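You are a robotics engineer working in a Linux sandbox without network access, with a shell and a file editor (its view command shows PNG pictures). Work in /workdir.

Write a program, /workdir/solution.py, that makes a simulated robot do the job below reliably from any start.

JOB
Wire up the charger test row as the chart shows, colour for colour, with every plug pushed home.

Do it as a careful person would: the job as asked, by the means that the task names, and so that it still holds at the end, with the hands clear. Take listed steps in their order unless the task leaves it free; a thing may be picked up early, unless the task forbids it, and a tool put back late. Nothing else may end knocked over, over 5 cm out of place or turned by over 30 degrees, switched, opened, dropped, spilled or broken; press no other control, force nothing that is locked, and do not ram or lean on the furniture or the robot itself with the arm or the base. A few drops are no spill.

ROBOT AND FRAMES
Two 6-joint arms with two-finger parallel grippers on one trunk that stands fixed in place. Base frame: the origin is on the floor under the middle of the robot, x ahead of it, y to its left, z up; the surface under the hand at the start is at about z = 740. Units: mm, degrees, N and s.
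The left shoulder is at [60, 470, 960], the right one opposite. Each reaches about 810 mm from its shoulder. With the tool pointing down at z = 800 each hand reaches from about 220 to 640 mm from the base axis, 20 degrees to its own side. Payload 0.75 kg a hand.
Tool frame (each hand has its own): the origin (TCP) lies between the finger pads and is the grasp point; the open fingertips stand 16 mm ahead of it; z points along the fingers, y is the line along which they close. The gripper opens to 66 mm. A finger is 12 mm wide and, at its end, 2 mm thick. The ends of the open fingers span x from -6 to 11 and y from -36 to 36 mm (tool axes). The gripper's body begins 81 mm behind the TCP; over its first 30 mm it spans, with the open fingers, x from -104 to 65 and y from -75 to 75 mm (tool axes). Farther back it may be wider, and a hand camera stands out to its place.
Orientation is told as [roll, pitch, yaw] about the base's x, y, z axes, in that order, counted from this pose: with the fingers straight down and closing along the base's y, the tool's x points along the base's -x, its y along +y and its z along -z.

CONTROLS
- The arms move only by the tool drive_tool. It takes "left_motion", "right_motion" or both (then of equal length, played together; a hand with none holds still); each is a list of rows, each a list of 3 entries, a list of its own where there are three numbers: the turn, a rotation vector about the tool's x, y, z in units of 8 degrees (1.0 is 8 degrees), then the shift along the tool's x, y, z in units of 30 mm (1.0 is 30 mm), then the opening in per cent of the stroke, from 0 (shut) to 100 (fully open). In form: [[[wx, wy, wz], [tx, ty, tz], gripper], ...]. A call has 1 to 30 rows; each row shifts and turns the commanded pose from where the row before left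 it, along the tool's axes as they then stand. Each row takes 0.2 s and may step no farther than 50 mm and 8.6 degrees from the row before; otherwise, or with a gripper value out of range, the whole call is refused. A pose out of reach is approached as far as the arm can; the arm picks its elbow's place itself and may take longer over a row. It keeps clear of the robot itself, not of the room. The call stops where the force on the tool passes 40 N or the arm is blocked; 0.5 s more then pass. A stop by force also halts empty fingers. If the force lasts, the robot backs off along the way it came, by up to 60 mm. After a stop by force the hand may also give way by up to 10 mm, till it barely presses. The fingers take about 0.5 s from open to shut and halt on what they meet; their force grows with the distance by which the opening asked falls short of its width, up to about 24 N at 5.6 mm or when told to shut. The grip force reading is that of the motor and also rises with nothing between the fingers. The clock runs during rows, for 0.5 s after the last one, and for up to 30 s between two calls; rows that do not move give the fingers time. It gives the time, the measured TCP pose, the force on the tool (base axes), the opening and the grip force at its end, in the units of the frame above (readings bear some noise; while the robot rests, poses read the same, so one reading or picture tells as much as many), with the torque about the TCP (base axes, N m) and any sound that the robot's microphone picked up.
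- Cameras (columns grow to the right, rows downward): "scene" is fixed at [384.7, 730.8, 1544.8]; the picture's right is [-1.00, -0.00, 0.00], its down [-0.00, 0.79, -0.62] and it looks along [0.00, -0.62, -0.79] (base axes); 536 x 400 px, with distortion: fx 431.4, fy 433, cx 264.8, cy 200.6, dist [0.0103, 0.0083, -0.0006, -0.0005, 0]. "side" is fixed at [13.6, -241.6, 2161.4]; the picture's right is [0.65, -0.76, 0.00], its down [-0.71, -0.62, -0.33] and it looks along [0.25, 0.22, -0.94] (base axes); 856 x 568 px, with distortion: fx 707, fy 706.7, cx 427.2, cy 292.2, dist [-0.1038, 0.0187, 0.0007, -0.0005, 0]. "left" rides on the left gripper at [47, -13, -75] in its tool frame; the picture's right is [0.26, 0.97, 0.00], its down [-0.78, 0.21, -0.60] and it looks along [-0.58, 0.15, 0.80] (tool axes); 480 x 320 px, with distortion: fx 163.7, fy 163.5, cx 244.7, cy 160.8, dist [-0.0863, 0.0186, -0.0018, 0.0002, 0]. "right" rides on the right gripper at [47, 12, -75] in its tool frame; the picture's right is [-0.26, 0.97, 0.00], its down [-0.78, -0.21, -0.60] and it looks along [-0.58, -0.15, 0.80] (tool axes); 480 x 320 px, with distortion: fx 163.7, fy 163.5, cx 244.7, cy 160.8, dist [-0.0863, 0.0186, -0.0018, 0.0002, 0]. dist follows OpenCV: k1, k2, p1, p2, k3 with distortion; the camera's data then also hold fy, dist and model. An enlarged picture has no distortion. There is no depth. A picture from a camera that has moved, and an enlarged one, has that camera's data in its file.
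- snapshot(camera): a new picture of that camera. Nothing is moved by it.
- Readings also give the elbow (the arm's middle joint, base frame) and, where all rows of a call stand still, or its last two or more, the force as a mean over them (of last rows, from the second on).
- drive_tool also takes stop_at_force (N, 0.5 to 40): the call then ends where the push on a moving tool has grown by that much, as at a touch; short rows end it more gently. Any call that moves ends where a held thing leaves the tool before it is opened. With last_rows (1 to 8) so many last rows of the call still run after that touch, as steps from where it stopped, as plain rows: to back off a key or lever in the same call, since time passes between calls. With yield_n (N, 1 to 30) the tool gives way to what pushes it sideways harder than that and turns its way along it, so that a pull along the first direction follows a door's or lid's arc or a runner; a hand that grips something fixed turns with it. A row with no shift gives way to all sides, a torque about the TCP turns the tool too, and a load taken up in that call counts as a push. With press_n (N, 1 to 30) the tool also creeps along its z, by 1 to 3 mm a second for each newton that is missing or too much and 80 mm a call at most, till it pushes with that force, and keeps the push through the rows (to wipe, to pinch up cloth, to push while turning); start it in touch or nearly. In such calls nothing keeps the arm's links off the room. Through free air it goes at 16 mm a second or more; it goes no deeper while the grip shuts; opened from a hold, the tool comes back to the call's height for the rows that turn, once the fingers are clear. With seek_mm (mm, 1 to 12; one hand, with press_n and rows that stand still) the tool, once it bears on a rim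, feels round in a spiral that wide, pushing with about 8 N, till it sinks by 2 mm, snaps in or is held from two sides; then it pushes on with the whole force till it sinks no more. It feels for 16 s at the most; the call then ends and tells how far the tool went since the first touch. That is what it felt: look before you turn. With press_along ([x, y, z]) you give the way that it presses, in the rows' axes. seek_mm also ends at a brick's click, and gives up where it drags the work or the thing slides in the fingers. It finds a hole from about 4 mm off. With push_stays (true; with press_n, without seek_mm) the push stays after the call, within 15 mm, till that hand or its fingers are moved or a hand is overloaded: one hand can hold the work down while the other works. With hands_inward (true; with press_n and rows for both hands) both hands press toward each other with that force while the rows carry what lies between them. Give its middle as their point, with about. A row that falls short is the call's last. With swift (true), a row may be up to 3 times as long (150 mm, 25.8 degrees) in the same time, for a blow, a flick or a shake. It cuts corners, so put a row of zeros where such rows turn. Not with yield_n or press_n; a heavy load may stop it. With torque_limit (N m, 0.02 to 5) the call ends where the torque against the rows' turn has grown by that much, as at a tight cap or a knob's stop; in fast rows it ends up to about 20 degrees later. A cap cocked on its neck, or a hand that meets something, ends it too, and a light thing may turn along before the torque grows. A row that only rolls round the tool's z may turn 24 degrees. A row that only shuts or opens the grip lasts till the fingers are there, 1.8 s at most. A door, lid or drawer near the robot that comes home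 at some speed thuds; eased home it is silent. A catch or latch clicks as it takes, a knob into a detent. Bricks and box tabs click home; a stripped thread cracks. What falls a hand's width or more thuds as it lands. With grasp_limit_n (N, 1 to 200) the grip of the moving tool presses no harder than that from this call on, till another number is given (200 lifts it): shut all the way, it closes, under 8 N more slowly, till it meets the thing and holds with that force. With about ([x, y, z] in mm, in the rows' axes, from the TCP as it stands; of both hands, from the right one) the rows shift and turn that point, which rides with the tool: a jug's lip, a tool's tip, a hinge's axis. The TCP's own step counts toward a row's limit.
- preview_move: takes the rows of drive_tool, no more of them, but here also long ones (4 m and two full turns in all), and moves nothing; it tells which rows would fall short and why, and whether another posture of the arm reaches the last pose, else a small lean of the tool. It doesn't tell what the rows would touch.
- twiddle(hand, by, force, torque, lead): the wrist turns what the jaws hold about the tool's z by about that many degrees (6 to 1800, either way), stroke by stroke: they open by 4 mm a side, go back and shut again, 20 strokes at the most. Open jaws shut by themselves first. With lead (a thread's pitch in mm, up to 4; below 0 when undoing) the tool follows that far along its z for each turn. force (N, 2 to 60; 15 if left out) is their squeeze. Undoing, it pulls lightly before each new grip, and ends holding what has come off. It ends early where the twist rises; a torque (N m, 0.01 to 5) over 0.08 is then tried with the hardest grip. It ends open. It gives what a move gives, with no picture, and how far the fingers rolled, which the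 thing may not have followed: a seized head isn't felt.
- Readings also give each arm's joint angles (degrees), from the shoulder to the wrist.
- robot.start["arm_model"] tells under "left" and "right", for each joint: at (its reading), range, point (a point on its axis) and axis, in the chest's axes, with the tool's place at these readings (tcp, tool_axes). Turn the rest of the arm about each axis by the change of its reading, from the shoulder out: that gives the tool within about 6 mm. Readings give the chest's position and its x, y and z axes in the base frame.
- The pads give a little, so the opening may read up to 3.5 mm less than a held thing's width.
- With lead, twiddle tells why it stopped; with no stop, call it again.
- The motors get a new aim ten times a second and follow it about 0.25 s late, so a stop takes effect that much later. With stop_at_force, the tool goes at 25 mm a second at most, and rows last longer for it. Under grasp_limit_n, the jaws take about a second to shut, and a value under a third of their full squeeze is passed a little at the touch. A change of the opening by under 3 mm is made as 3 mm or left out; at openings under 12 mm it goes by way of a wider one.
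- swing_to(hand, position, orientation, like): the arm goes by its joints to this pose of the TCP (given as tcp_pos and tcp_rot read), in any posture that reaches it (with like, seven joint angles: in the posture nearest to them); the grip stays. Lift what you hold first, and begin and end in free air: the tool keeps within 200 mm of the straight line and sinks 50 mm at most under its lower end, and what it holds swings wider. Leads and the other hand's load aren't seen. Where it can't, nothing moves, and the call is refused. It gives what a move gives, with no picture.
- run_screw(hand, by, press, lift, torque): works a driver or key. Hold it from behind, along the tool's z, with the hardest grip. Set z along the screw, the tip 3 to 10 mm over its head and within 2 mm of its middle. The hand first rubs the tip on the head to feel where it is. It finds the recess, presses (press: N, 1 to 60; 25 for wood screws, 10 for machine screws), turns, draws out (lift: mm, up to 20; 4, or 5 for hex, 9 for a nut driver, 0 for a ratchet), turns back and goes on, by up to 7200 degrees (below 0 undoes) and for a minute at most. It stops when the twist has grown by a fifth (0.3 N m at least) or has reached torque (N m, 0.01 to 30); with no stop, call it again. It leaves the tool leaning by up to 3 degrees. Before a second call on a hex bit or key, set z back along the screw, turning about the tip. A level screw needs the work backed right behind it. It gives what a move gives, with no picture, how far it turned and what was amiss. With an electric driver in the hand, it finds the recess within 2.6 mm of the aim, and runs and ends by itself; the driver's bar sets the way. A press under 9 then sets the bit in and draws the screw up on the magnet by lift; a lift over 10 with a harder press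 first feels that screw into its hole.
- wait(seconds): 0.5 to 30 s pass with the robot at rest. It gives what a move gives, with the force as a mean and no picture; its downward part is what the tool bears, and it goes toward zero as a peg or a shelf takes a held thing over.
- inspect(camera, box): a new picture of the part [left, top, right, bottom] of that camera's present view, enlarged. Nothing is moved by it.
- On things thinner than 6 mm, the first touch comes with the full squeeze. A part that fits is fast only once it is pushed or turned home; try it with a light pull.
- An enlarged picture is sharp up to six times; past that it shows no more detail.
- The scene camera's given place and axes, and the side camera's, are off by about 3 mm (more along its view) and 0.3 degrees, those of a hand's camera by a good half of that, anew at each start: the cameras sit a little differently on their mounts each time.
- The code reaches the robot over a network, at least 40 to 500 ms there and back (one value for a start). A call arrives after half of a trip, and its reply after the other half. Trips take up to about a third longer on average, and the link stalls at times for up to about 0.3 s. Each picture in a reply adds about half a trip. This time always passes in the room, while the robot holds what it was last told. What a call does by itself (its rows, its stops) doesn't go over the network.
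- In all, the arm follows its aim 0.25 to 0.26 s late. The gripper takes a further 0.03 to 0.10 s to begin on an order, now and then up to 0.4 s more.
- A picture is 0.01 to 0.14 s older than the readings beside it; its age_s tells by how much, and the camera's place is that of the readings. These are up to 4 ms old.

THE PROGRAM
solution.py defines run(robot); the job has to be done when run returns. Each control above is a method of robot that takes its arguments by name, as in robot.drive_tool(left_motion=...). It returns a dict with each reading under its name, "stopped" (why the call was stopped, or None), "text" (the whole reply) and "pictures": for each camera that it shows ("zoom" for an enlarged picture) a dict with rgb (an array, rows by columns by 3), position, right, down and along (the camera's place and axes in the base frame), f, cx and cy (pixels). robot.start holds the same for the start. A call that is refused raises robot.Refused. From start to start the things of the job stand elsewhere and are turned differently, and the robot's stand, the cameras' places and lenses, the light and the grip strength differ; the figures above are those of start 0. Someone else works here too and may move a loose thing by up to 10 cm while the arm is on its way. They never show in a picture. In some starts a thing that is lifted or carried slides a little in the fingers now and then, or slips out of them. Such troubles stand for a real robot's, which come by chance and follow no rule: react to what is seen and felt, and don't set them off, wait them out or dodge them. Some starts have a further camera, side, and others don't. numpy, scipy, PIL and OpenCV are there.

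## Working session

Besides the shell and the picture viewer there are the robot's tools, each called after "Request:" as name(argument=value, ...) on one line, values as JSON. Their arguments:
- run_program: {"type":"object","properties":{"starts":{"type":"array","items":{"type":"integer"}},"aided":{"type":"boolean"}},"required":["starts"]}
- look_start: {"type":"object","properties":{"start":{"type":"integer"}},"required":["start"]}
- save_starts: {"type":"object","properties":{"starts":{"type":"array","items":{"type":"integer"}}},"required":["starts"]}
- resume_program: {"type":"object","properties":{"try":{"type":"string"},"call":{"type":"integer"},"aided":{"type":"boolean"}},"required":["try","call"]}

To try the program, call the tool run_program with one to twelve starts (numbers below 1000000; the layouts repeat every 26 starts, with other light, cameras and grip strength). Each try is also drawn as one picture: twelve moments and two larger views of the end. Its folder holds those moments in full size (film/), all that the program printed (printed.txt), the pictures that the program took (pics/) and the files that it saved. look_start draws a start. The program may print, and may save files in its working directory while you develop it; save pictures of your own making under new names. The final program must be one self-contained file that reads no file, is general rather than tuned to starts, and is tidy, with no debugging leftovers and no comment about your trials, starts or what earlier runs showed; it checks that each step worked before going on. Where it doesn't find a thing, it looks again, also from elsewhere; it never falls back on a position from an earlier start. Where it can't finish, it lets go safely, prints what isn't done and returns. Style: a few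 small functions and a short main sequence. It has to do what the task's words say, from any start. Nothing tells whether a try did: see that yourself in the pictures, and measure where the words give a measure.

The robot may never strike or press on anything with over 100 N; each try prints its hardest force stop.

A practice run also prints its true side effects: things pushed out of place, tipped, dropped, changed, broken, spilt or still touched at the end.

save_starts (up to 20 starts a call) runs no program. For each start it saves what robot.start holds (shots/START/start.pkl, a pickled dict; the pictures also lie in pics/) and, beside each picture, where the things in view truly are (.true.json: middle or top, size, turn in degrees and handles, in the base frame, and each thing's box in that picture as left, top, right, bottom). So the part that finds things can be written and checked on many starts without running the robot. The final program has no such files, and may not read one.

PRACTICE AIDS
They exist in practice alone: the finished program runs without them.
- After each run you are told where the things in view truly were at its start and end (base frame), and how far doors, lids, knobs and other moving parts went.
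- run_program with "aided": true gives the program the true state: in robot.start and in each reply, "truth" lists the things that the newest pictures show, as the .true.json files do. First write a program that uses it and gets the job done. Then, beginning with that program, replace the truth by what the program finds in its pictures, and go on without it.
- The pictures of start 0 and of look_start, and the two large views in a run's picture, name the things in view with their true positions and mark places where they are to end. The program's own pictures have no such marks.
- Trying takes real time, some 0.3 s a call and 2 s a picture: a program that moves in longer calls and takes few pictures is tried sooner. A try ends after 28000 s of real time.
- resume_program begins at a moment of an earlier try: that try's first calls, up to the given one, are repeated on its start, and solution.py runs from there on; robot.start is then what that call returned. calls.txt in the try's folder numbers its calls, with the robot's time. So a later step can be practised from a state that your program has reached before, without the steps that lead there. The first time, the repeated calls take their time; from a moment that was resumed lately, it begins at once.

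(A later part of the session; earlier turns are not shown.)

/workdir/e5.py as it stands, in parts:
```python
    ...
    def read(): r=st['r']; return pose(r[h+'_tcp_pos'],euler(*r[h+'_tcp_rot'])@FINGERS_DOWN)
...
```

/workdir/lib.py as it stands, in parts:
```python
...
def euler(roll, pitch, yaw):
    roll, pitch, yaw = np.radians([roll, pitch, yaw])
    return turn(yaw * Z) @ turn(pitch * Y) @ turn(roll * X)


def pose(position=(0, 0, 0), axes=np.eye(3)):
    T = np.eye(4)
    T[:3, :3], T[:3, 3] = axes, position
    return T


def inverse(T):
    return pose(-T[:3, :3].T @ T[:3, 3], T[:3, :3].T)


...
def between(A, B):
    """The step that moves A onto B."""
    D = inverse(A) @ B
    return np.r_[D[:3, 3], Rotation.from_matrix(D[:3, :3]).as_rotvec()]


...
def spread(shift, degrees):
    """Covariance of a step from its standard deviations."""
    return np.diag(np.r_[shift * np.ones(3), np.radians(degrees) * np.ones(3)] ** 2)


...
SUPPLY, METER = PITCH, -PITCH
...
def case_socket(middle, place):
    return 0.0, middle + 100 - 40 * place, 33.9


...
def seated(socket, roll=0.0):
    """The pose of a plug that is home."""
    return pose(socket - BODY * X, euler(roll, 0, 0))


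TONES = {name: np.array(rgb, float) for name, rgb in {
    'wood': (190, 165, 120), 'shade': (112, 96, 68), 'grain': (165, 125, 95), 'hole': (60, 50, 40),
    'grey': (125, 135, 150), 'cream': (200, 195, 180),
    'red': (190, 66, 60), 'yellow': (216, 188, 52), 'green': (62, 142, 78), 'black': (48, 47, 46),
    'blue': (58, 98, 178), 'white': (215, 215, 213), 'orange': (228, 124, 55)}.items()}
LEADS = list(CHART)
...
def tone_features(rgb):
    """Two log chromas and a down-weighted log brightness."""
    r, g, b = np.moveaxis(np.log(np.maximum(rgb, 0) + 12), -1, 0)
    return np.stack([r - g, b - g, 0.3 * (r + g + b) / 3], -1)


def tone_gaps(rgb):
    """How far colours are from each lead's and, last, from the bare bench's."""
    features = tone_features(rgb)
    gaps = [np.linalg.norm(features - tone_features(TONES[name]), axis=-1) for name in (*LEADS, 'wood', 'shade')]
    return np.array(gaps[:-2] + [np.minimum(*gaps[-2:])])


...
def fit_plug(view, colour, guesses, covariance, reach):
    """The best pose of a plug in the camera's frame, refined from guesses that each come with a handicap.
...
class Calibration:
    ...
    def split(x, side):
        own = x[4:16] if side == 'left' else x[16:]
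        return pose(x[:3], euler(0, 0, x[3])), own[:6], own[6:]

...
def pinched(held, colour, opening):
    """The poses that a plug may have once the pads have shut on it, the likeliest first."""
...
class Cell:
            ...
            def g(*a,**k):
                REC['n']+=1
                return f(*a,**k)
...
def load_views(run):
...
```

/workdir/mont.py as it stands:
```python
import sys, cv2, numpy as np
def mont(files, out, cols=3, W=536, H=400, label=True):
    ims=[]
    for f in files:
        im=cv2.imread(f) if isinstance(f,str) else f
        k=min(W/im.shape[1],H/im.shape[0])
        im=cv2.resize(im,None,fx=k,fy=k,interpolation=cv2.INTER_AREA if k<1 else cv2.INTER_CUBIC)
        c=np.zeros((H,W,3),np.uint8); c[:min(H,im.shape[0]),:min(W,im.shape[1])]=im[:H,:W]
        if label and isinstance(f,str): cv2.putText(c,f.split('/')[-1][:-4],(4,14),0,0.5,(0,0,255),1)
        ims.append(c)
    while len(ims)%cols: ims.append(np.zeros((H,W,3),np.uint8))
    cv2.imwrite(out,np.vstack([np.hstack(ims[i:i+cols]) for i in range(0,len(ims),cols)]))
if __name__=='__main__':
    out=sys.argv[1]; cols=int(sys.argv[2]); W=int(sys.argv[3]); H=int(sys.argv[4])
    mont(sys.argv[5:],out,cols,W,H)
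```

```bash
cd /workdir && cat src/geo.py; cat dbg.py; cat build.sh; cat ed.py; cat w.sh v.sh jp2.sh; ls; ls runs | tail -20
```

```text
from collections import Counter, namedtuple
from contextlib import suppress
from functools import lru_cache, partial
from itertools import combinations, product
from operator import itemgetter

import cv2
import numpy as np
from scipy.spatial import cKDTree
from scipy.spatial.transform import Rotation

X, Y, Z = np.eye(3)
FINGERS_DOWN = np.diag([-1.0, 1.0, -1.0])
first = itemgetter(0)


# ---------------------------------------------------------------- geometry

def unit(v):
    return v / (np.linalg.norm(v, axis=-1, keepdims=True) + 1e-12)


def turn(vector):
    return cv2.Rodrigues(np.array(vector, float))[0]


def euler(roll, pitch, yaw):
    roll, pitch, yaw = np.radians([roll, pitch, yaw])
    return turn(yaw * Z) @ turn(pitch * Y) @ turn(roll * X)


def pose(position=(0, 0, 0), axes=np.eye(3)):
    T = np.eye(4)
    T[:3, :3], T[:3, 3] = axes, position
    return T


def inverse(T):
    return pose(-T[:3, :3].T @ T[:3, 3], T[:3, :3].T)


def apply(T, points):
    return np.asarray(points, float) @ T[:3, :3].T + T[:3, 3]


def moved(T, step):
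    """T after a shift (mm) and a turn (rad) in its own axes."""
    return T @ pose(step[:3], turn(step[3:]))


def between(A, B):
    """The step that moves A onto B."""
    D = inverse(A) @ B
    return np.r_[D[:3, 3], Rotation.from_matrix(D[:3, :3]).as_rotvec()]


def raised(T, height):
    return pose(height * Z) @ T


def lying(x, y, yaw, z=6.0):
    return pose([x, y, z], euler(0, 0, yaw))


def rolled(T, degrees):
    return T @ pose(axes=euler(degrees, 0, 0))


def heading(T):
    return np.degrees(np.arctan2(T[1, 0], T[0, 0]))


def roll_of(T):
    return np.degrees(np.arctan2(T[2, 1], T[2, 2]))


def distance(a, b):
    return np.linalg.norm(np.subtract(a, b))


def wrapped(degrees, period=360):
    return (degrees + period / 2) % period - period / 2


def spread(shift, degrees):
    """Covariance of a step from its standard deviations."""
    return np.diag(np.r_[shift * np.ones(3), np.radians(degrees) * np.ones(3)] ** 2)


def corners(low, high):
    return np.array(list(product(*zip(low, high))), float)


def crosses(origins, directions, low, high):
    """Which rays pass through a box."""
    t = np.stack([low - origins, high - origins]) / np.where(abs(directions) < 1e-9, 1e-9, directions)
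    enter, leave = t.min(0).max(-1), t.max(0).min(-1)
    return (enter < leave) & (leave > 0)


def gap_to(points, low, high):
    """How far the nearest of the points is outside a box."""
    return np.maximum(low - points, points - high).max(1).min(initial=np.inf)


class Chain:
    """Kinematics of one arm, with angles in degrees."""
    JOINTS = [0, 1, 3, 4, 5, 6]

    def __init__(self, start, side):
        model = start['arm_model'][side]
        chest = np.array(start['chest position'], float)
        self.limits = np.array(model['range'])[self.JOINTS]
        self.points = np.array(model['point'])[self.JOINTS] + chest
        self.axes = unit(np.array(model['axis'])[self.JOINTS])
        self.tool = pose(model['tcp'] + chest, Rotation.from_matrix(np.transpose(model['tool_axes'])).as_matrix())
        self.start = np.array(model['at'])[self.JOINTS]
        links = self.links(-self.start)
        self.points = np.array([apply(L, p) for L, p in zip(links, self.points)])
        self.axes = np.round([L[:3, :3] @ a for L, a in zip(links, self.axes)])
        self.tool = links[-1] @ self.tool
        self.signs = self.axes.sum(1)

    def links(self, q):
        T, out = np.eye(4), []
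        for axis, point, angle in zip(self.axes, self.points, np.radians(q)):
            R = turn(axis * angle)
            T = T @ pose(point - R @ point, R)
            out.append(T)
        return out

    def forward(self, q):
        return self.links(q)[-1] @ self.tool

    def slopes(self, q, point):
        """How a point of the tool moves with each joint, in mm a degree."""
        places = np.array([apply(self.forward(q + 0.01 * e), point) for e in np.eye(7, 6, -1)])
        return (places[1:] - places[0]).T / 0.01

    def shifted(self, q, shift, point=(0, 0, 0)):
        """Joint angles that shift a point of the tool while the wrist rests."""
        goal, q = apply(self.forward(q), point) + shift, q.copy()
        for _ in range(4):
            q[:3] += np.clip(np.linalg.solve(self.slopes(q, point)[:, :3], goal - apply(self.forward(q), point)), -12, 12)
            q[2] = max(q[2], 18)
        return q

    def solve(self, T):
        """Elbow-up joint angles for a tool pose, or None if the arm is too short."""
        shoulder, elbow, wrist = self.points[[1, 2, 4]]
        hand = T @ inverse(self.tool)
        d = apply(hand, wrist) - shoulder
        upper, fore = elbow - shoulder, wrist - elbow
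        a, b, c = (np.linalg.norm(v) for v in (upper, fore, d))
        if not abs(a - b) + 1 < c < a + b:
            return None
        lean = np.arctan2(np.hypot(d[0], d[1]), d[2]) - np.arccos((a * a + c * c - b * b) / (2 * a * c))
        bend = np.pi - np.arccos((a * a + b * b - c * c) / (2 * a * b))
        q1, q2 = np.arctan2(d[1], d[0]), lean - np.arctan2(upper[0], upper[2])
        q3 = lean + bend - np.arctan2(fore[0], fore[2]) - q2
        W = (turn(q1 * Z) @ turn((q2 + q3) * Y)).T @ hand[:3, :3]
        return np.degrees([q1, q2, q3, np.arctan2(W[1, 2], W[0, 2]), np.arccos(np.clip(W[2, 2], -1, 1)),
                           np.arctan2(W[2, 1], -W[2, 0])]) * self.signs

    def allows(self, q):
        inside = np.all(q > self.limits[:, 0] + 1.5) and np.all(q < self.limits[:, 1] - 1.5)
        return inside and 22 < q[2] < 153 and q[4] > 10 and abs(q[3]) < 130

    def swing(self, start, end):
        """How far the joints turn the tool about the vertical between two postures, in radians."""
        poses = (self.forward(q) for q in np.linspace(start, end, 4))
        return np.diff(np.unwrap([np.arctan2(T[1, 1], T[0, 1]) for T in poses])).sum()

    def line(self, start, end, pace):
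        """Joint angles along a straight line that turns the tool about the vertical the way the joints can."""
        A, B, swing = self.forward(start), self.forward(end), self.swing(start, end)
        rest = between(A, pose(axes=turn(-swing * Z)) @ B)[3:]
        angle = np.degrees(np.hypot(swing, np.linalg.norm(rest)))
        count = int(max(distance(A[:3, 3], B[:3, 3]) / pace, angle / 7)) + 1
        qs = [start]
        for t in np.arange(1, count + 1) / count:
            axes = turn(t * swing * Z) @ A[:3, :3] @ turn(t * rest)
            q = end if t == 1 else self.solve(pose(A[:3, 3] + t * (B[:3, 3] - A[:3, 3]), axes))
            if q is not None and self.allows(q):
                qs += list(np.linspace(qs[-1], q, int(abs(q - qs[-1]).max() / 14) + 2)[1:])
        return qs[1:]


import pickle, time, sys
np.set_printoptions(precision=2, suppress=True, linewidth=200)
LOG=open('o.txt','w'); NPIC=[0]; T0=time.time()
def log(*a): print(*a,file=LOG,flush=True)
def rpyof(T): return Rotation.from_matrix(T[:3,:3]).as_euler('xyz',degrees=True).round(1)
def pp(T): return f'{T[:3,3].round(1)} {rpyof(T)}'
def brief(a): return [l for l in a.reply['text'].split('\n') if not l.startswith(('left','right','chest','time'))]
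def overlay(view,items,k=1):
    im=np.clip(view.rgb[:,:,::-1],0,255).astype(np.uint8).copy()
    im=cv2.resize(im,None,fx=k,fy=k,interpolation=cv2.INTER_CUBIC)
    cs,_=cv2.findContours(cv2.resize((view.clear>0).astype(np.uint8),None,fx=k,fy=k,interpolation=0),cv2.RETR_LIST,cv2.CHAIN_APPROX_NONE); cv2.drawContours(im,cs,-1,(255,255,0),1)
    for eye,outline,col in items:
        local,uv,*_=lay_out(view,eye,outline)
        for u,z in zip(uv,local[:,2]):
            if z>20 and abs(u).max()<3000: cv2.circle(im,tuple(np.round((u+.5)*k-.5).astype(int)),1,col,-1)
    return im
def show(view,name,row=False,plug=None):
    it=[(view.pose,row_outline,(0,255,0))] if row else []
    if plug: it.append((inverse(plug[1]),partial(plug_outline,colour=plug[0]),(255,0,255)))
    NPIC[0]+=1; cv2.imwrite(f'd{NPIC[0]:03d}_{name}.jpg',overlay(view,it)); log(f'    [d{NPIC[0]:03d}]')
def mapimage(b):
    pal=np.array([TONES[c][::-1] for c in LEADS]+[TONES['wood'][::-1]*0.7],np.uint8); im=pal[b.cells.astype(int)].copy(); im[b.stale&(b.cells==BARE)]=(70,95,105); im[~b.open]=(40,60,70)
    for c in LEADS:
        for p in b.plugs(c):
            u=[tuple(int(v) for v in ((b.CORNER-q)[1::-1]/b.CELL)) for q in (p[:3,3],apply(p,35*X))]; cv2.arrowedLine(im,*u,(255,0,255),1,tipLength=0.3)
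    return im
def showmap(cell):
    NPIC[0]+=1; cv2.imwrite(f'd{NPIC[0]:03d}_map.png',mapimage(cell.bench)); log(f'    [d{NPIC[0]:03d}] map',{c:len(cell.bench.plugs(c)) for c in LEADS})
def final_pictures(robot,cell):
    showmap(cell)
    for c in ('side','scene'):
        p=robot.start['pictures'].get(c)
        if p is None: continue
        V=View(p); u=V.pixels(apply(inverse(V.told)@cell.row,corners((-200,-400,0),(20,400,70)))); s=np.array(p['rgb'].shape[1::-1])
        box=np.r_[np.clip(u.min(0),0,s),np.clip(u.max(0),0,s)]
        cv2.imwrite(f'end_{c}.jpg',robot.inspect(camera=c,box=[int(x) for x in box])['pictures']['zoom']['rgb'][:,:,::-1])


REC={'views':[], 'drives':[], 'n':0}
def record(robot):
    for name in ('drive_tool','inspect','snapshot','wait','preview_move','swing_to'):
        def wrap(f):
            def g(*a,**k):
                REC['n']+=1
                return f(*a,**k)
            return g
        try: setattr(robot,name,wrap(getattr(robot,name)))
        except Exception as e: log('norec',name,e)
def rec_view(arm,view,tag):
    REC['views'].append(dict(n=REC['n'],side=arm.side,pose=view.pose,gains=view.gains,opening=arm.opening,camera=arm.camera,row=arm.errors[0],tag=tag,tool=arm.tool))
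def rec_drive(arm):
    r=arm.reply; s=arm.side
    REC['drives'].append((s,arm.chain.solve(arm.aim),arm.joints,r[s+'_ft_force'],r[s+'_moment'],r['time'],arm.opening))
def rec_save():
    pickle.dump(REC,open('rec.pkl','wb'))
#!/bin/bash
# dev build (with logging) by default; "./build.sh final" strips the lines marked #D
cd /workdir; S="src/geo.py src/model.py src/vision.py src/arm.py src/job.py"
if [ "$1" = final ]; then cat $S | grep -v '#D$' > solution.py; else cat $S dbg.py "$@" > solution.py; fi
cat $S dbg.py libx.py | sed "s/LOG=open('o.txt','w')/LOG=sys.stdout/" > lib.py
python3 -m py_compile solution.py
import re
def sub(path, old, new):
    s=open(path).read()
    assert s.count(old)==1,(path,old[:60],s.count(old))
    open(path,'w').write(s.replace(old,new))
def fn(path, name, new):
    s=open(path).read()
    ms=list(re.finditer(r'^( *)def %s\('%name,s,re.M)); assert len(ms)==1,(name,len(ms))
    m=ms[0]; e=re.compile(r'\n+(?= {0,%d}\S)'%len(m[1])).search(s,m.end())
    end=e.start() if e else len(s.rstrip('\n'))
    open(path,'w').write(s[:m.start()]+new.strip('\n')+s[end:])
J,V,A,M,G=('src/'+x+'.py' for x in 'job vision arm model geo'.split())
#!/bin/bash
# only the steps that are not a plain direct insertion
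./v.sh $1 ${2:-170} | grep -E '\||LOST|END' | sed 's/None None inf None/NONE/; s/SETBACK outer/SB/; s/another lead has come up with the plug/SNAG/; s/something is under the fingers/UNDER/; s/the fingers have not got one cord/MISS/; s/ (\([0-9]*\), \(-\?[0-9]*\)) r/ r/; s/STOP force/F/g; s/lay down/lay/; s/insert \([LR]\) [0-9]/ins \1/; s/stage \([LR]\) [0-9]/stg \1/; s/ tw -\?[0-9]$//; s/ cl 0 0//; s/ r -\?[0-4]\([ |]\)/\1/; s/tug [a-z]* /tug /' | grep -vE 'ins [LR]( cl [0-9] [0-9])?\|HOME$'
#!/bin/bash
grep -E 'JOB|HOME|SETBACK|SHORT|END|plan|tug|settle|STOP|lay down|HEARD.*(pop|thud)|LOST|FAILED|RESEATED|no tug' $1/o.txt | sed -E 's/\(0.0, (-?[0-9]+)[^)]*\)/\1/; s/ t ([0-9]+)\.[0-9]* call [0-9]*/ t\1/; s/  */ /g; s/settle.*twist ([-0-9]*).*/settle \1/; s/STOP (left|right) .*(force|leav|left the|block).*/STOP \2/; s/SETBACK (outer )?stopped.*//; s/ 6\. *\] \[ *0\. 0\. / /; s/HEARD //; s/plan //; s/clutter/cl/; s/ lies/ r/; s/(pop|thud) (left|right).*/\U\1/' | cut -c1-110 | awk '{printf "%s%s", (/^(JOB|LOST|END)/?"\n":" |"), $0}' | sed -E 's/\[ /[/g; s/ \]/]/g; s/([0-9])\.[0-9]*/\1/g; s/(HOME|RESEATED) [a-z]* -?[0-9]*/\1/; s/^JOB //; s/ try /#/; s/\| /|/g; s/ \|/|/g; s/ [0-9]+\] \[-?[0-9]+ -?[0-9]+ / /g; s/left/L/g; s/right/R/g; s/ twist/ tw/' | cut -c1-${2:-260}; echo
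#!/bin/bash
# jp2.sh run t0 t1 pattern [cols W H]: montage of the debug pictures whose names match
r=$1; f=$(awk -v a=$2 -v b=$3 '/^JOB/{for(i=1;i<=NF;i++) if($i=="t") t=$(i+1)} t>=a && t<=b && /\[d[0-9]+\]/{match($0,/d[0-9]+/); print substr($0,RSTART,RLENGTH)}' $r/o.txt)
fs=$(for x in $f; do ls $r/${x}_*; done | grep -E "$4"); echo $fs | wc -w
python3 mont.py m.png ${5:-5} ${6:-384} ${7:-256} $fs
D.pkl
F.pkl
H.pkl
P.pkl
__pycache__
a1.py
an8.py
an8b.py
an9.py
ba.py
base.py
build.sh
c1.py
c2.py
c3.py
c4.py
cal1.py
cc
ck.py
dbg.py
e1.py
e10.py
e2.py
e3.py
e4.py
e5.py
e6.py
e7.py
e8.py
e9.py
ed.py
en.py
g1.py
g2.py
g3.py
g4.py
g5.py
g6.py
ins.py
jp.sh
jp2.sh
k1.py
k2.py
k3.py
k4.py
k5.py
k6.py
lib.py
libx.py
m.png
m_scene0.png
m_scene12.png
m_scene18.png
m_scene24.png
m_scene6.png
mont.py
old
ortho.py
pics
plot.py
pr.py
q1.py
reach.py
res.py
rows.pkl
rowv.py
runs
shots
solution.py
src
start0
t1.py
t2.py
t3.py
t4.py
t5.py
t6.py
t7.py
trk.py
v.sh
w.sh
x1.py
017_start2
018_start2
019_start2
020_start0
021_start0
022_start0
023_start0
024_start0
025_start0
025_start1
025_start2
025_start3
025_start4
025_start5
026_start1
026_start2
026_start4
026_start5
026_start6
026_start7
```

```bash
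cd /workdir && sed -n 278,300p src/job.py; grep -n -B8 -A3 'LOST black' runs/026_start4/o.txt | cut -c1-170 | head -40
```

```text
    return raised(T, 2.5 - min(heights.min(), underside(T @ held, colour) + 1))


def staging_pose(cell, job, arm, held):
    """The tool's pose that lays a held plug flat where it can go straight to its socket, or the next best thing."""
    colour, lean, ways = job.colour, twist(held), insertions(cell, job.colour, job.socket)
    if abs(lean) > 70:
        lean = -np.copysign(90, roll_of(job.plug)) * (-1) ** (cell.tries[job.socket] // 3)
    start = release_pose(lying(*job.plug[:2, 3], heading(job.plug)), held, colour, 0)

    def unhandy(spot):
        jobs = (job._replace(plug=spot @ pose(axes=euler(0, 0, off))) for off in (0, -20, 20))
        return sum(direct_way(cell, turned, ways).cost >= cheapest(ways).cost + 1.2 for turned in jobs)

    least, best = np.inf, start
    for cost, spot in staging_spots(cell, job):
        for most, extra in ((45, 0), (20, 1))[:1 + (abs(lean) > 20)]:
            if cost + extra < least:
                T = release_pose(spot, held, colour, np.clip(lean, -most, most))
                if cell.effort(arm, T, jaws(colour), margin=6) < 2 and not arm.winds(start, T):
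                    least, best = min((least, best), (cost + extra + 0.9 * unhandy(spot), T), key=first)
    return best

1122-CHECK green (0.0, -292.0, 29.9) 52 0.98 [-0.42  0.85  1.  ] [-5.   0.8 -1.9]
1123-CHECK orange (0.0, -346.0, 68.0) 46 0.82 [-0.1   0.26 -0.96] [ 1.  -0.5 -0.6]
1124-  look [ -22.  -139.5   33.9] right
1125-    [d154]
1126-CHECK black (0.0, -99.5, 33.9) 1 0.02 [-0.36  0.   -0.01] [30.  0. -0.]
1127-  look [-14.  -99.5  33.9] right
1128-    [d155]
1129-CHECK black (0.0, -99.5, 33.9) 1 0.02 [-0.7  -0.   -0.01] [-0.1 -0.   0.1]
1130:LOST black (0.0, -99.5, 33.9) False
1131-CHECK white (0.0, -179.5, 33.9) 51 0.89 [ 0.1  -1.05 -1.13] [-0.7 -0.4  1.5]
1132-  look [-22.   27.   29.9] right
1133-    [d156]
--
1136-    [d157]
1137-CHECK red (0.0, 219.5, 33.9) 50 1.0 [ 0.5   1.19 -0.47] [0.7 2.7 1.2]
1138-CHECK yellow (0.0, 179.5, 33.9) 50 0.98 [-0.59  0.67 -0.46] [-0.3  1.3  1.4]
1139-CHECK green (0.0, 139.5, 33.9) 51 1.0 [ 0.76  0.29 -0.99] [-4.8  1.9 -0.6]
1140-CHECK black (0.0, 99.5, 33.9) 8 0.16 [-1.85  1.1   0.51] [32.9  0.5 -0.6]
1141-  look [-14.   99.5  33.9] left
1142-    [d158]
1143-CHECK black (0.0, 99.5, 33.9) 7 0.14 [-1.93  0.82  0.54] [28.7 -0.8  1.2]
1144:LOST black (0.0, 99.5, 33.9) False
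1145-  look [-22.  346.   29.9] left
1146-    [d159]
1147-CHECK red (0.0, 346.0, 29.9) 53 0.98 [ 0.09 -0.32 -0.87] [-0.4  0.1  1.4]
--
2767-CHECK yellow (0.0, 27.0, 29.9) 0 0.0 [-0. -0.  0.] [-30.   0.  -0.]
2768-LOST yellow (0.0, 27.0, 29.9) False
2769-  look [ -22.  -159.5   33.9] right
2770-    [d546]
2771-CHECK black (0.0, -99.5, 33.9) 50 0.93 [-2.89 -1.55 -0.67] [-4.9 -0.   4.7]
2772-  look [-14.  -99.5  33.9] right
2773-    [d547]
2774-CHECK black (0.0, -99.5, 33.9) 44 0.71 [-1.8  -1.55 -0.96] [0.4 0.7 4.7]
2775:LOST black (0.0, -99.5, 33.9) -1.8
2776-CHECK blue (0.0, -139.5, 33.9) 55 0.98 [-0.07  0.28 -1.  ] [ 0.8  0.3 -1. ]
2777-CHECK white (0.0, -179.5, 33.9) 56 0.95 [-1.13 -1.19 -1.67] [ 0.5 -1.9  1.9]
2778-CHECK orange (0.0, -219.5, 33.9) 46 0.82 [-1.02  0.51 -0.76] [ 1.4  0.8 -6.5]
--
3257-CHECK green (0.0, -292.0, 29.9) 52 0.95 [-0.6   0.38  0.85] [-4.1 -0.5 -0.5]
```

```bash
cd /workdir && python3 mont.py m.png 3 480 320 runs/026_start4/d15[4578]_* runs/026_start4/d54[67]_*
```

```text
(no output)
```

View /workdir/m.png

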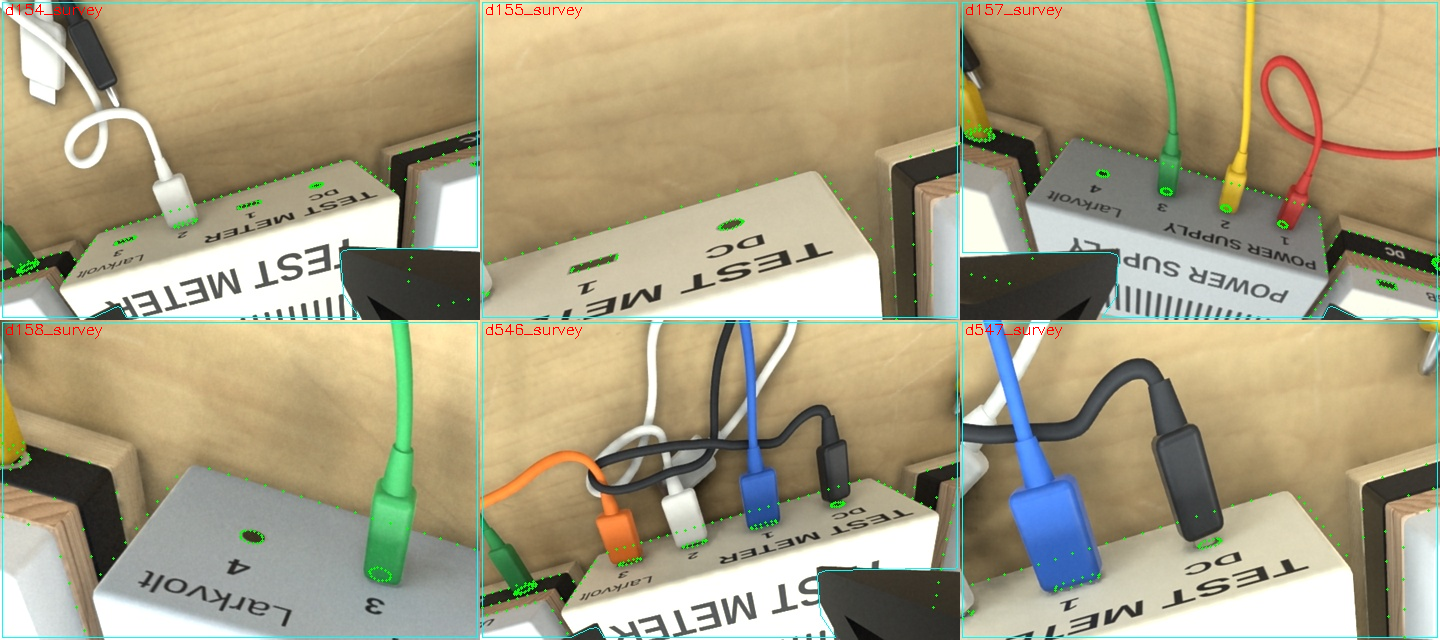

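```bash
cd /workdir && grep -n -B4 'LOST black (0.0, 99' runs/026_start4/o.txt | cut -c1-170 | tail -14
```

```text
1140-CHECK black (0.0, 99.5, 33.9) 8 0.16 [-1.85  1.1   0.51] [32.9  0.5 -0.6]
1141-  look [-14.   99.5  33.9] left
1142-    [d158]
1143-CHECK black (0.0, 99.5, 33.9) 7 0.14 [-1.93  0.82  0.54] [28.7 -0.8  1.2]
1144:LOST black (0.0, 99.5, 33.9) False
--
4228-CHECK black (0.0, 99.5, 33.9) 43 0.84 [-2.32  1.81  2.6 ] [-15.8   1.3  -3. ]
4229-  look [-14.   99.5  33.9] left
4230-    [d841]
4231-CHECK black (0.0, 99.5, 33.9) 15 0.31 [-0.24 -0.35  0.06] [33.8  0.6 -2.4]
4232:LOST black (0.0, 99.5, 33.9) False
```

```bash
cd /workdir && python3 mont.py m.png 2 720 480 runs/026_start4/d84[01]_*
```

```text
(no output)
```

View /workdir/m.png

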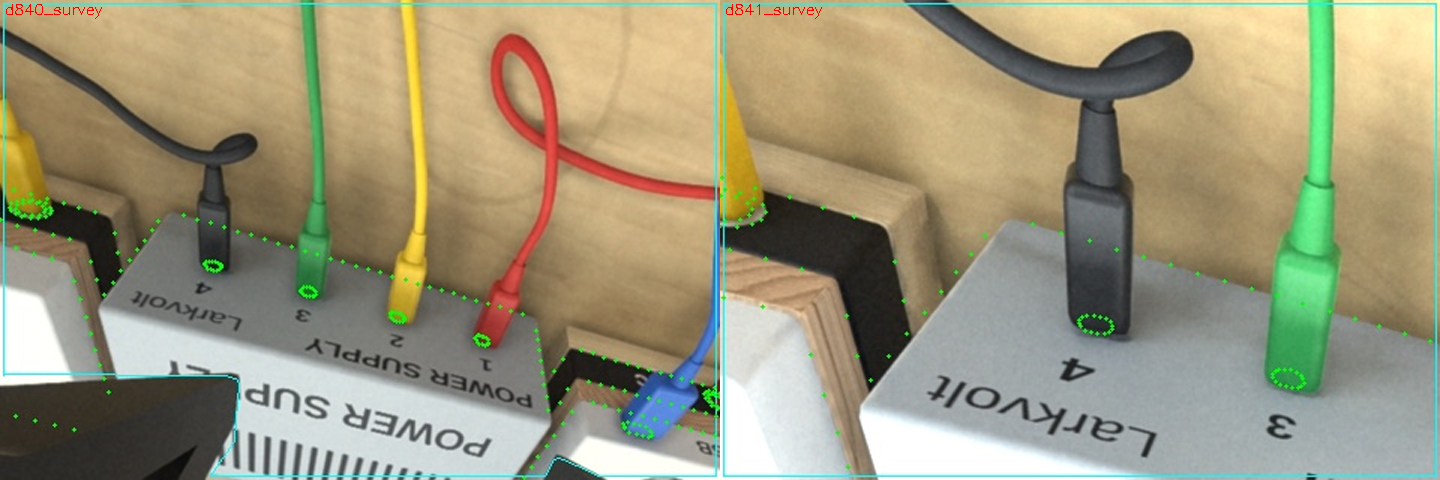

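```bash
cd /workdir && cat libx.py; cat ck.py; grep -h 'CHECK' runs/02[56]*/o.txt | awk '{print $2, $4, $6, $7}' | tr -d ',' | python3 -c "
import sys,collections,numpy as np
d=collections.defaultdict(list)
for l in sys.stdin:
    c,y,f,s=l.split(); d[c,y].append((int(f),float(s)))
for k,v in sorted(d.items()): print(k,len(v),sorted(x[0] for x in v)[:12], np.median([x[1] for x in v]))
"
```

```text
def undist(p):
    K=np.array([[p['f'],0,p['cx']],[0,p.get('fy',p['f']),p['cy']],[0,0,1]]); K2=K.copy(); K2[1,1]=p['f']
    q=dict(p); q['rgb']=cv2.undistort(p['rgb'],K,np.array(p['dist'],float),None,K2); return q
import json
def true_row(s):
    r=pickle.load(open('/workdir/rows.pkl','rb'))[s]; return pose(np.mean([k[1] for k in r],0),euler(0,0,np.mean([k[2] for k in r])))
def true_plugs(s):
    seen={}
    for c in ('side','scene','left','right'):
        T=json.load(open(f'/workdir/shots/{s}/pics/000_{c}.true.json')); T=T['things'] if isinstance(T,dict) else T
        for t in T:
            if t['name'].endswith('plug'): seen[(t['name'],tuple(t['centre']))]=t
    return list(seen.values())
def load_views(run):
    R=pickle.load(open(f'{run}/rec.pkl','rb')); out=[]
    import glob
    names=sorted(glob.glob(run+'/pics/*_zoom.png'),key=lambda f:int(f.split('/')[-1].split('_')[0]))
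    calls=[int(l.split()[0]) for l in open(run+'/calls.txt') if l.strip().endswith('inspect')]
    for v in R['views']:
        f=names[calls.index(v['n'])]
        p=json.load(open(f[:-3]+'json')); p['rgb']=cv2.imread(f)[:,:,::-1]
        V=View(p,v['gains'],False); V.pose=v['pose']; V.rec=v
        for part in fingers(v['opening']): V.hide(apply(inverse(v['camera']),part),V.f/160)
        out.append(V)
    return out
import sys,re,glob,numpy as np,collections
for f in sorted(glob.glob(sys.argv[1]+'/o.txt')):
    h=collections.defaultdict(list)
    for l in open(f):
        m=re.match(r'CHECK (\w+) \(0.0, ([-\d.]+).*\) (\d+) ([\d.]+) \[(.*?)\] \[(.*?)\]',l)
        if m: h[m[1],int(float(m[2]))].append(('%.1f'%float(m[5].split()[0])+('(%d)'%float(m[6].split()[2]) if abs(float(m[6].split()[2]))>3.5 else '')) if int(m[3])>15 and float(m[4])>.45 else 'x')
        m=re.match(r'HOME (\w+) \(0.0, ([-\d.]+)',l)
        if m: h[m[1],int(float(m[2]))].append('H')
    print(f)
    for k,v in h.items():
        if any(x not in 'xH' and float(x.split('(')[0])<-0.95 for x in (v if len(sys.argv)<3 else v[-1:])): print('  ',k,' '.join(v))
('black', '-99.5') 49 [0, 0, 0, 0, 1, 1, 1, 1, 36, 36, 42, 44] 0.91
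('black', '99.5') 42 [0, 1, 6, 6, 7, 8, 15, 27, 42, 43, 47, 47] 0.96
('blue', '-139.5') 39 [0, 0, 0, 0, 0, 0, 0, 0, 51, 51, 52, 52] 0.95
('blue', '292.0') 37 [0, 0, 0, 0, 45, 51, 52, 52, 53, 53, 53, 53] 0.95
('green', '-292.0') 40 [37, 37, 46, 50, 50, 50, 50, 50, 51, 51, 51, 52] 0.96
('green', '139.5') 47 [43, 44, 45, 45, 45, 45, 45, 45, 46, 46, 46, 46] 0.93
('orange', '-219.5') 43 [0, 0, 0, 0, 46, 47, 48, 50, 50, 51, 52, 52] 0.96
('orange', '-346.0') 51 [0, 0, 0, 0, 44, 45, 45, 45, 45, 46, 46, 46] 0.93
('red', '219.5') 49 [0, 0, 46, 47, 48, 48, 48, 48, 48, 49, 49, 49] 0.98
('red', '346.0') 48 [43, 44, 44, 46, 48, 48, 48, 48, 49, 49, 49, 49] 0.94
('white', '-179.5') 43 [6, 7, 7, 7, 45, 46, 47, 47, 48, 48, 48, 48] 0.89
('white', '-27.0') 36 [7, 8, 45, 46, 47, 48, 48, 50, 50, 51, 51, 51] 0.98
('yellow', '179.5') 47 [42, 45, 46, 46, 46, 47, 47, 47, 47, 48, 48, 48] 0.98
('yellow', '27.0') 49 [0, 0, 0, 0, 0, 0, 39, 40, 41, 42, 43, 43] 0.88
```

```bash
cd /workdir && cat > t8.py <<'E'
from lib import *
import lib,glob
lib.log=lambda *a:None
def like(view,colour,extra):
    f=tone_features(view.rgb); g=tone_gaps(view.rgb)
    own,other=g[LEADS.index(colour)],np.delete(g,LEADS.index(colour),0).min(0)
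    for e in extra: other=np.minimum(other,np.linalg.norm(f-tone_features(TONES[e]),axis=-1))
    return np.clip(0.5+1.5*(other-own)/(other+own+1e-6),0,1).astype(np.float32)
for run in sorted(glob.glob('runs/026*')):
    for v in load_views(run):
        t=v.rec['tag']; out=[]
        if t[0]=='check': ends=[e for e in t[1] if e[0]=='black' and e[1][1]>0]
        elif t[0]=='survey' and abs(t[1][1]-99.5)<.1 and t[1][0]==-14: ends=[('black',case_socket(SUPPLY,4))]
        else: continue
        for c,s in ends:
            for extra in ((),('grey',)):
                v.likeness=lambda colour:like(v,colour,extra)
                guesses=[(inverse(v.pose)@pose(-o*X)@seated(s,r),0) for o,r in product((0,5),(0,-30,30))]
                fit=fit_plug(v,c,guesses,spread([3,2,.8],[8,2,4]),3)
                out.append(f'{fit.found} {fit.share:.2f} {((v.pose@fit.pose)[:3,3]-seated(s)[:3,3]).round(1)}')
            print(run[-6:],t[0],' | '.join(out))
E
python3 t8.py
```

```text
start1 check 50 0.93 [-0.4  0.9 -0.3] | 54 1.00 [-0.3  0.7 -0.7]
start2 check 54 1.00 [-0.2  0.3 -0.3] | 54 1.00 [-0.2  0.2 -0.3]
start2 check 54 1.00 [-0.1  0.2 -0.5] | 54 1.00 [-0.1  0.2 -0.6]
start4 check 8 0.16 [-1.9  1.1  0.5] | 8 0.16 [-1.9  1.2  0.6]
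start4 survey 7 0.14 [-1.9  0.8  0.5] | 7 0.14 [-1.9  0.8  0.5]
start4 check 47 0.90 [-2.2  2.   3.1] | 45 0.83 [-3.1  2.1  3.4]
start4 survey 27 0.51 [2.1 1.9 3.4] | 32 0.60 [-2.6  1.8  2.2]
start4 check 43 0.84 [-2.3  1.8  2.6] | 46 0.88 [-2.2  2.1  2.9]
start4 survey 15 0.31 [-0.2 -0.3  0.1] | 29 0.55 [-2.8  1.7  2.5]
start5 check 53 0.98 [-0.2  0.7 -0.6] | 52 0.96 [-0.2  0.6 -0.6]
start6 check 50 0.98 [ 0.1  1.  -0.5] | 50 0.98 [ 0.1  1.  -0.5]
start6 check 51 0.98 [ 0.2  0.9 -0.7] | 52 1.00 [ 0.2  1.  -0.7]
start7 check 52 0.98 [-0.1  0.6 -0.6] | 52 0.98 [-0.1  0.5 -0.7]
```

```bash
cd /workdir && cat > t8b.py <<'E'
exec(open('t8.py').read().split('for run in')[0])
for run in sorted(glob.glob('runs/026*')):
    for v in load_views(run):
        t=v.rec['tag']; out=[]
        if t[0]=='held' and t[1]=='black' and t[3]<2:
            c,held,slack=t[1:]; cam=v.rec['camera']; ps=[]
            for extra in ((),('grey',)):
                v.likeness=lambda colour:like(v,colour,extra)
                g=[(inverse(cam)@pose(T[:3,3],euler(0,p,0)@T[:3,:3]),abs(p)/8) for T,p in product(pinched(held,c,v.rec['opening'])[:2],(0,-9,9))]
                fit=fit_plug(v,c,g,spread([slack,1.5,slack],[2*slack,2*slack,1]),slack); ps.append(fit.pose)
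                out.append(f'{fit.found} {fit.share:.2f}')
            print(run[-6:],t[0],' | '.join(out),(between(*ps)*[1,1,1,57,57,57]).round(1))
E
python3 t8b.py
```

```text
start1 held 17 1.00 | 17 1.00 [-0.   0.   0.  -0.1 -0.   0. ]
start1 held 19 1.00 | 19 1.00 [ 0. -0. -0. -0. -0. -0.]
start2 held 15 0.83 | 15 0.83 [0. 0. 0. 0. 0. 0.]
start2 held 15 0.94 | 15 0.94 [-0. -0. -0.  0. -0. -0.]
start4 held 17 0.94 | 17 0.94 [-0.  0.  0.  0. -0.  0.]
start4 held 11 0.69 | 11 0.69 [ 0.  0. -0. -0.  0. -0.]
start4 held 12 0.75 | 11 0.73 [ 0.1 -0.  -0.1 -0.1 -0.1  0.1]
start4 held 12 0.92 | 12 0.92 [ 0.  0.  0. -0.  0. -0.]
start4 held 13 0.87 | 15 0.94 [ 0.9 -0.2 -0.8  0.9 -2.8  0.4]
start4 held 14 0.88 | 13 0.81 [-0.   0.   0.  -0.1 -0.1  0. ]
start4 held 14 0.88 | 14 0.88 [-0.  -0.   0.  -0.1 -0.1  0. ]
start4 held 14 1.00 | 12 0.86 [-0.1  0.   0.  -0.3 -0.   0. ]
start4 held 14 1.00 | 14 1.00 [-0. -0.  0.  0. -0. -0.]
start4 held 15 1.00 | 15 1.00 [-0. -0.  0. -0. -0. -0.]
start4 held 14 1.00 | 13 0.93 [ 0.1 -0.  -0.  -0.  -0.1 -0. ]
start4 held 13 0.93 | 13 0.93 [-0.1  0.   0.   0.   0.   0. ]
start4 held 5 0.33 | 6 0.38 [-0.6  1.5  0.2  0.8 -1.6  0. ]
start4 held 16 0.76 | 16 0.80 [ 0.1  0.1 -0.   1.3 -0.1 -0. ]
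start5 held 13 0.87 | 13 0.87 [-0. -0.  0.  0.  0. -0.]
start5 held 15 0.88 | 15 0.88 [0. 0. 0. 0. 0. 0.]
start6 held 13 0.68 | 9 0.47 [-0.  -0.  -0.   0.1  0.2 -0. ]
start6 held 17 0.94 | 17 0.94 [-0. -0.  0. -0. -0. -0.]
start7 held 18 0.82 | 19 0.86 [ 0.1 -0.  -0.  -0.3 -0.  -0.1]
start7 held 13 0.72 | 13 0.76 [-0.4  0.1  0.2 -0.6  0.2 -0.1]
```

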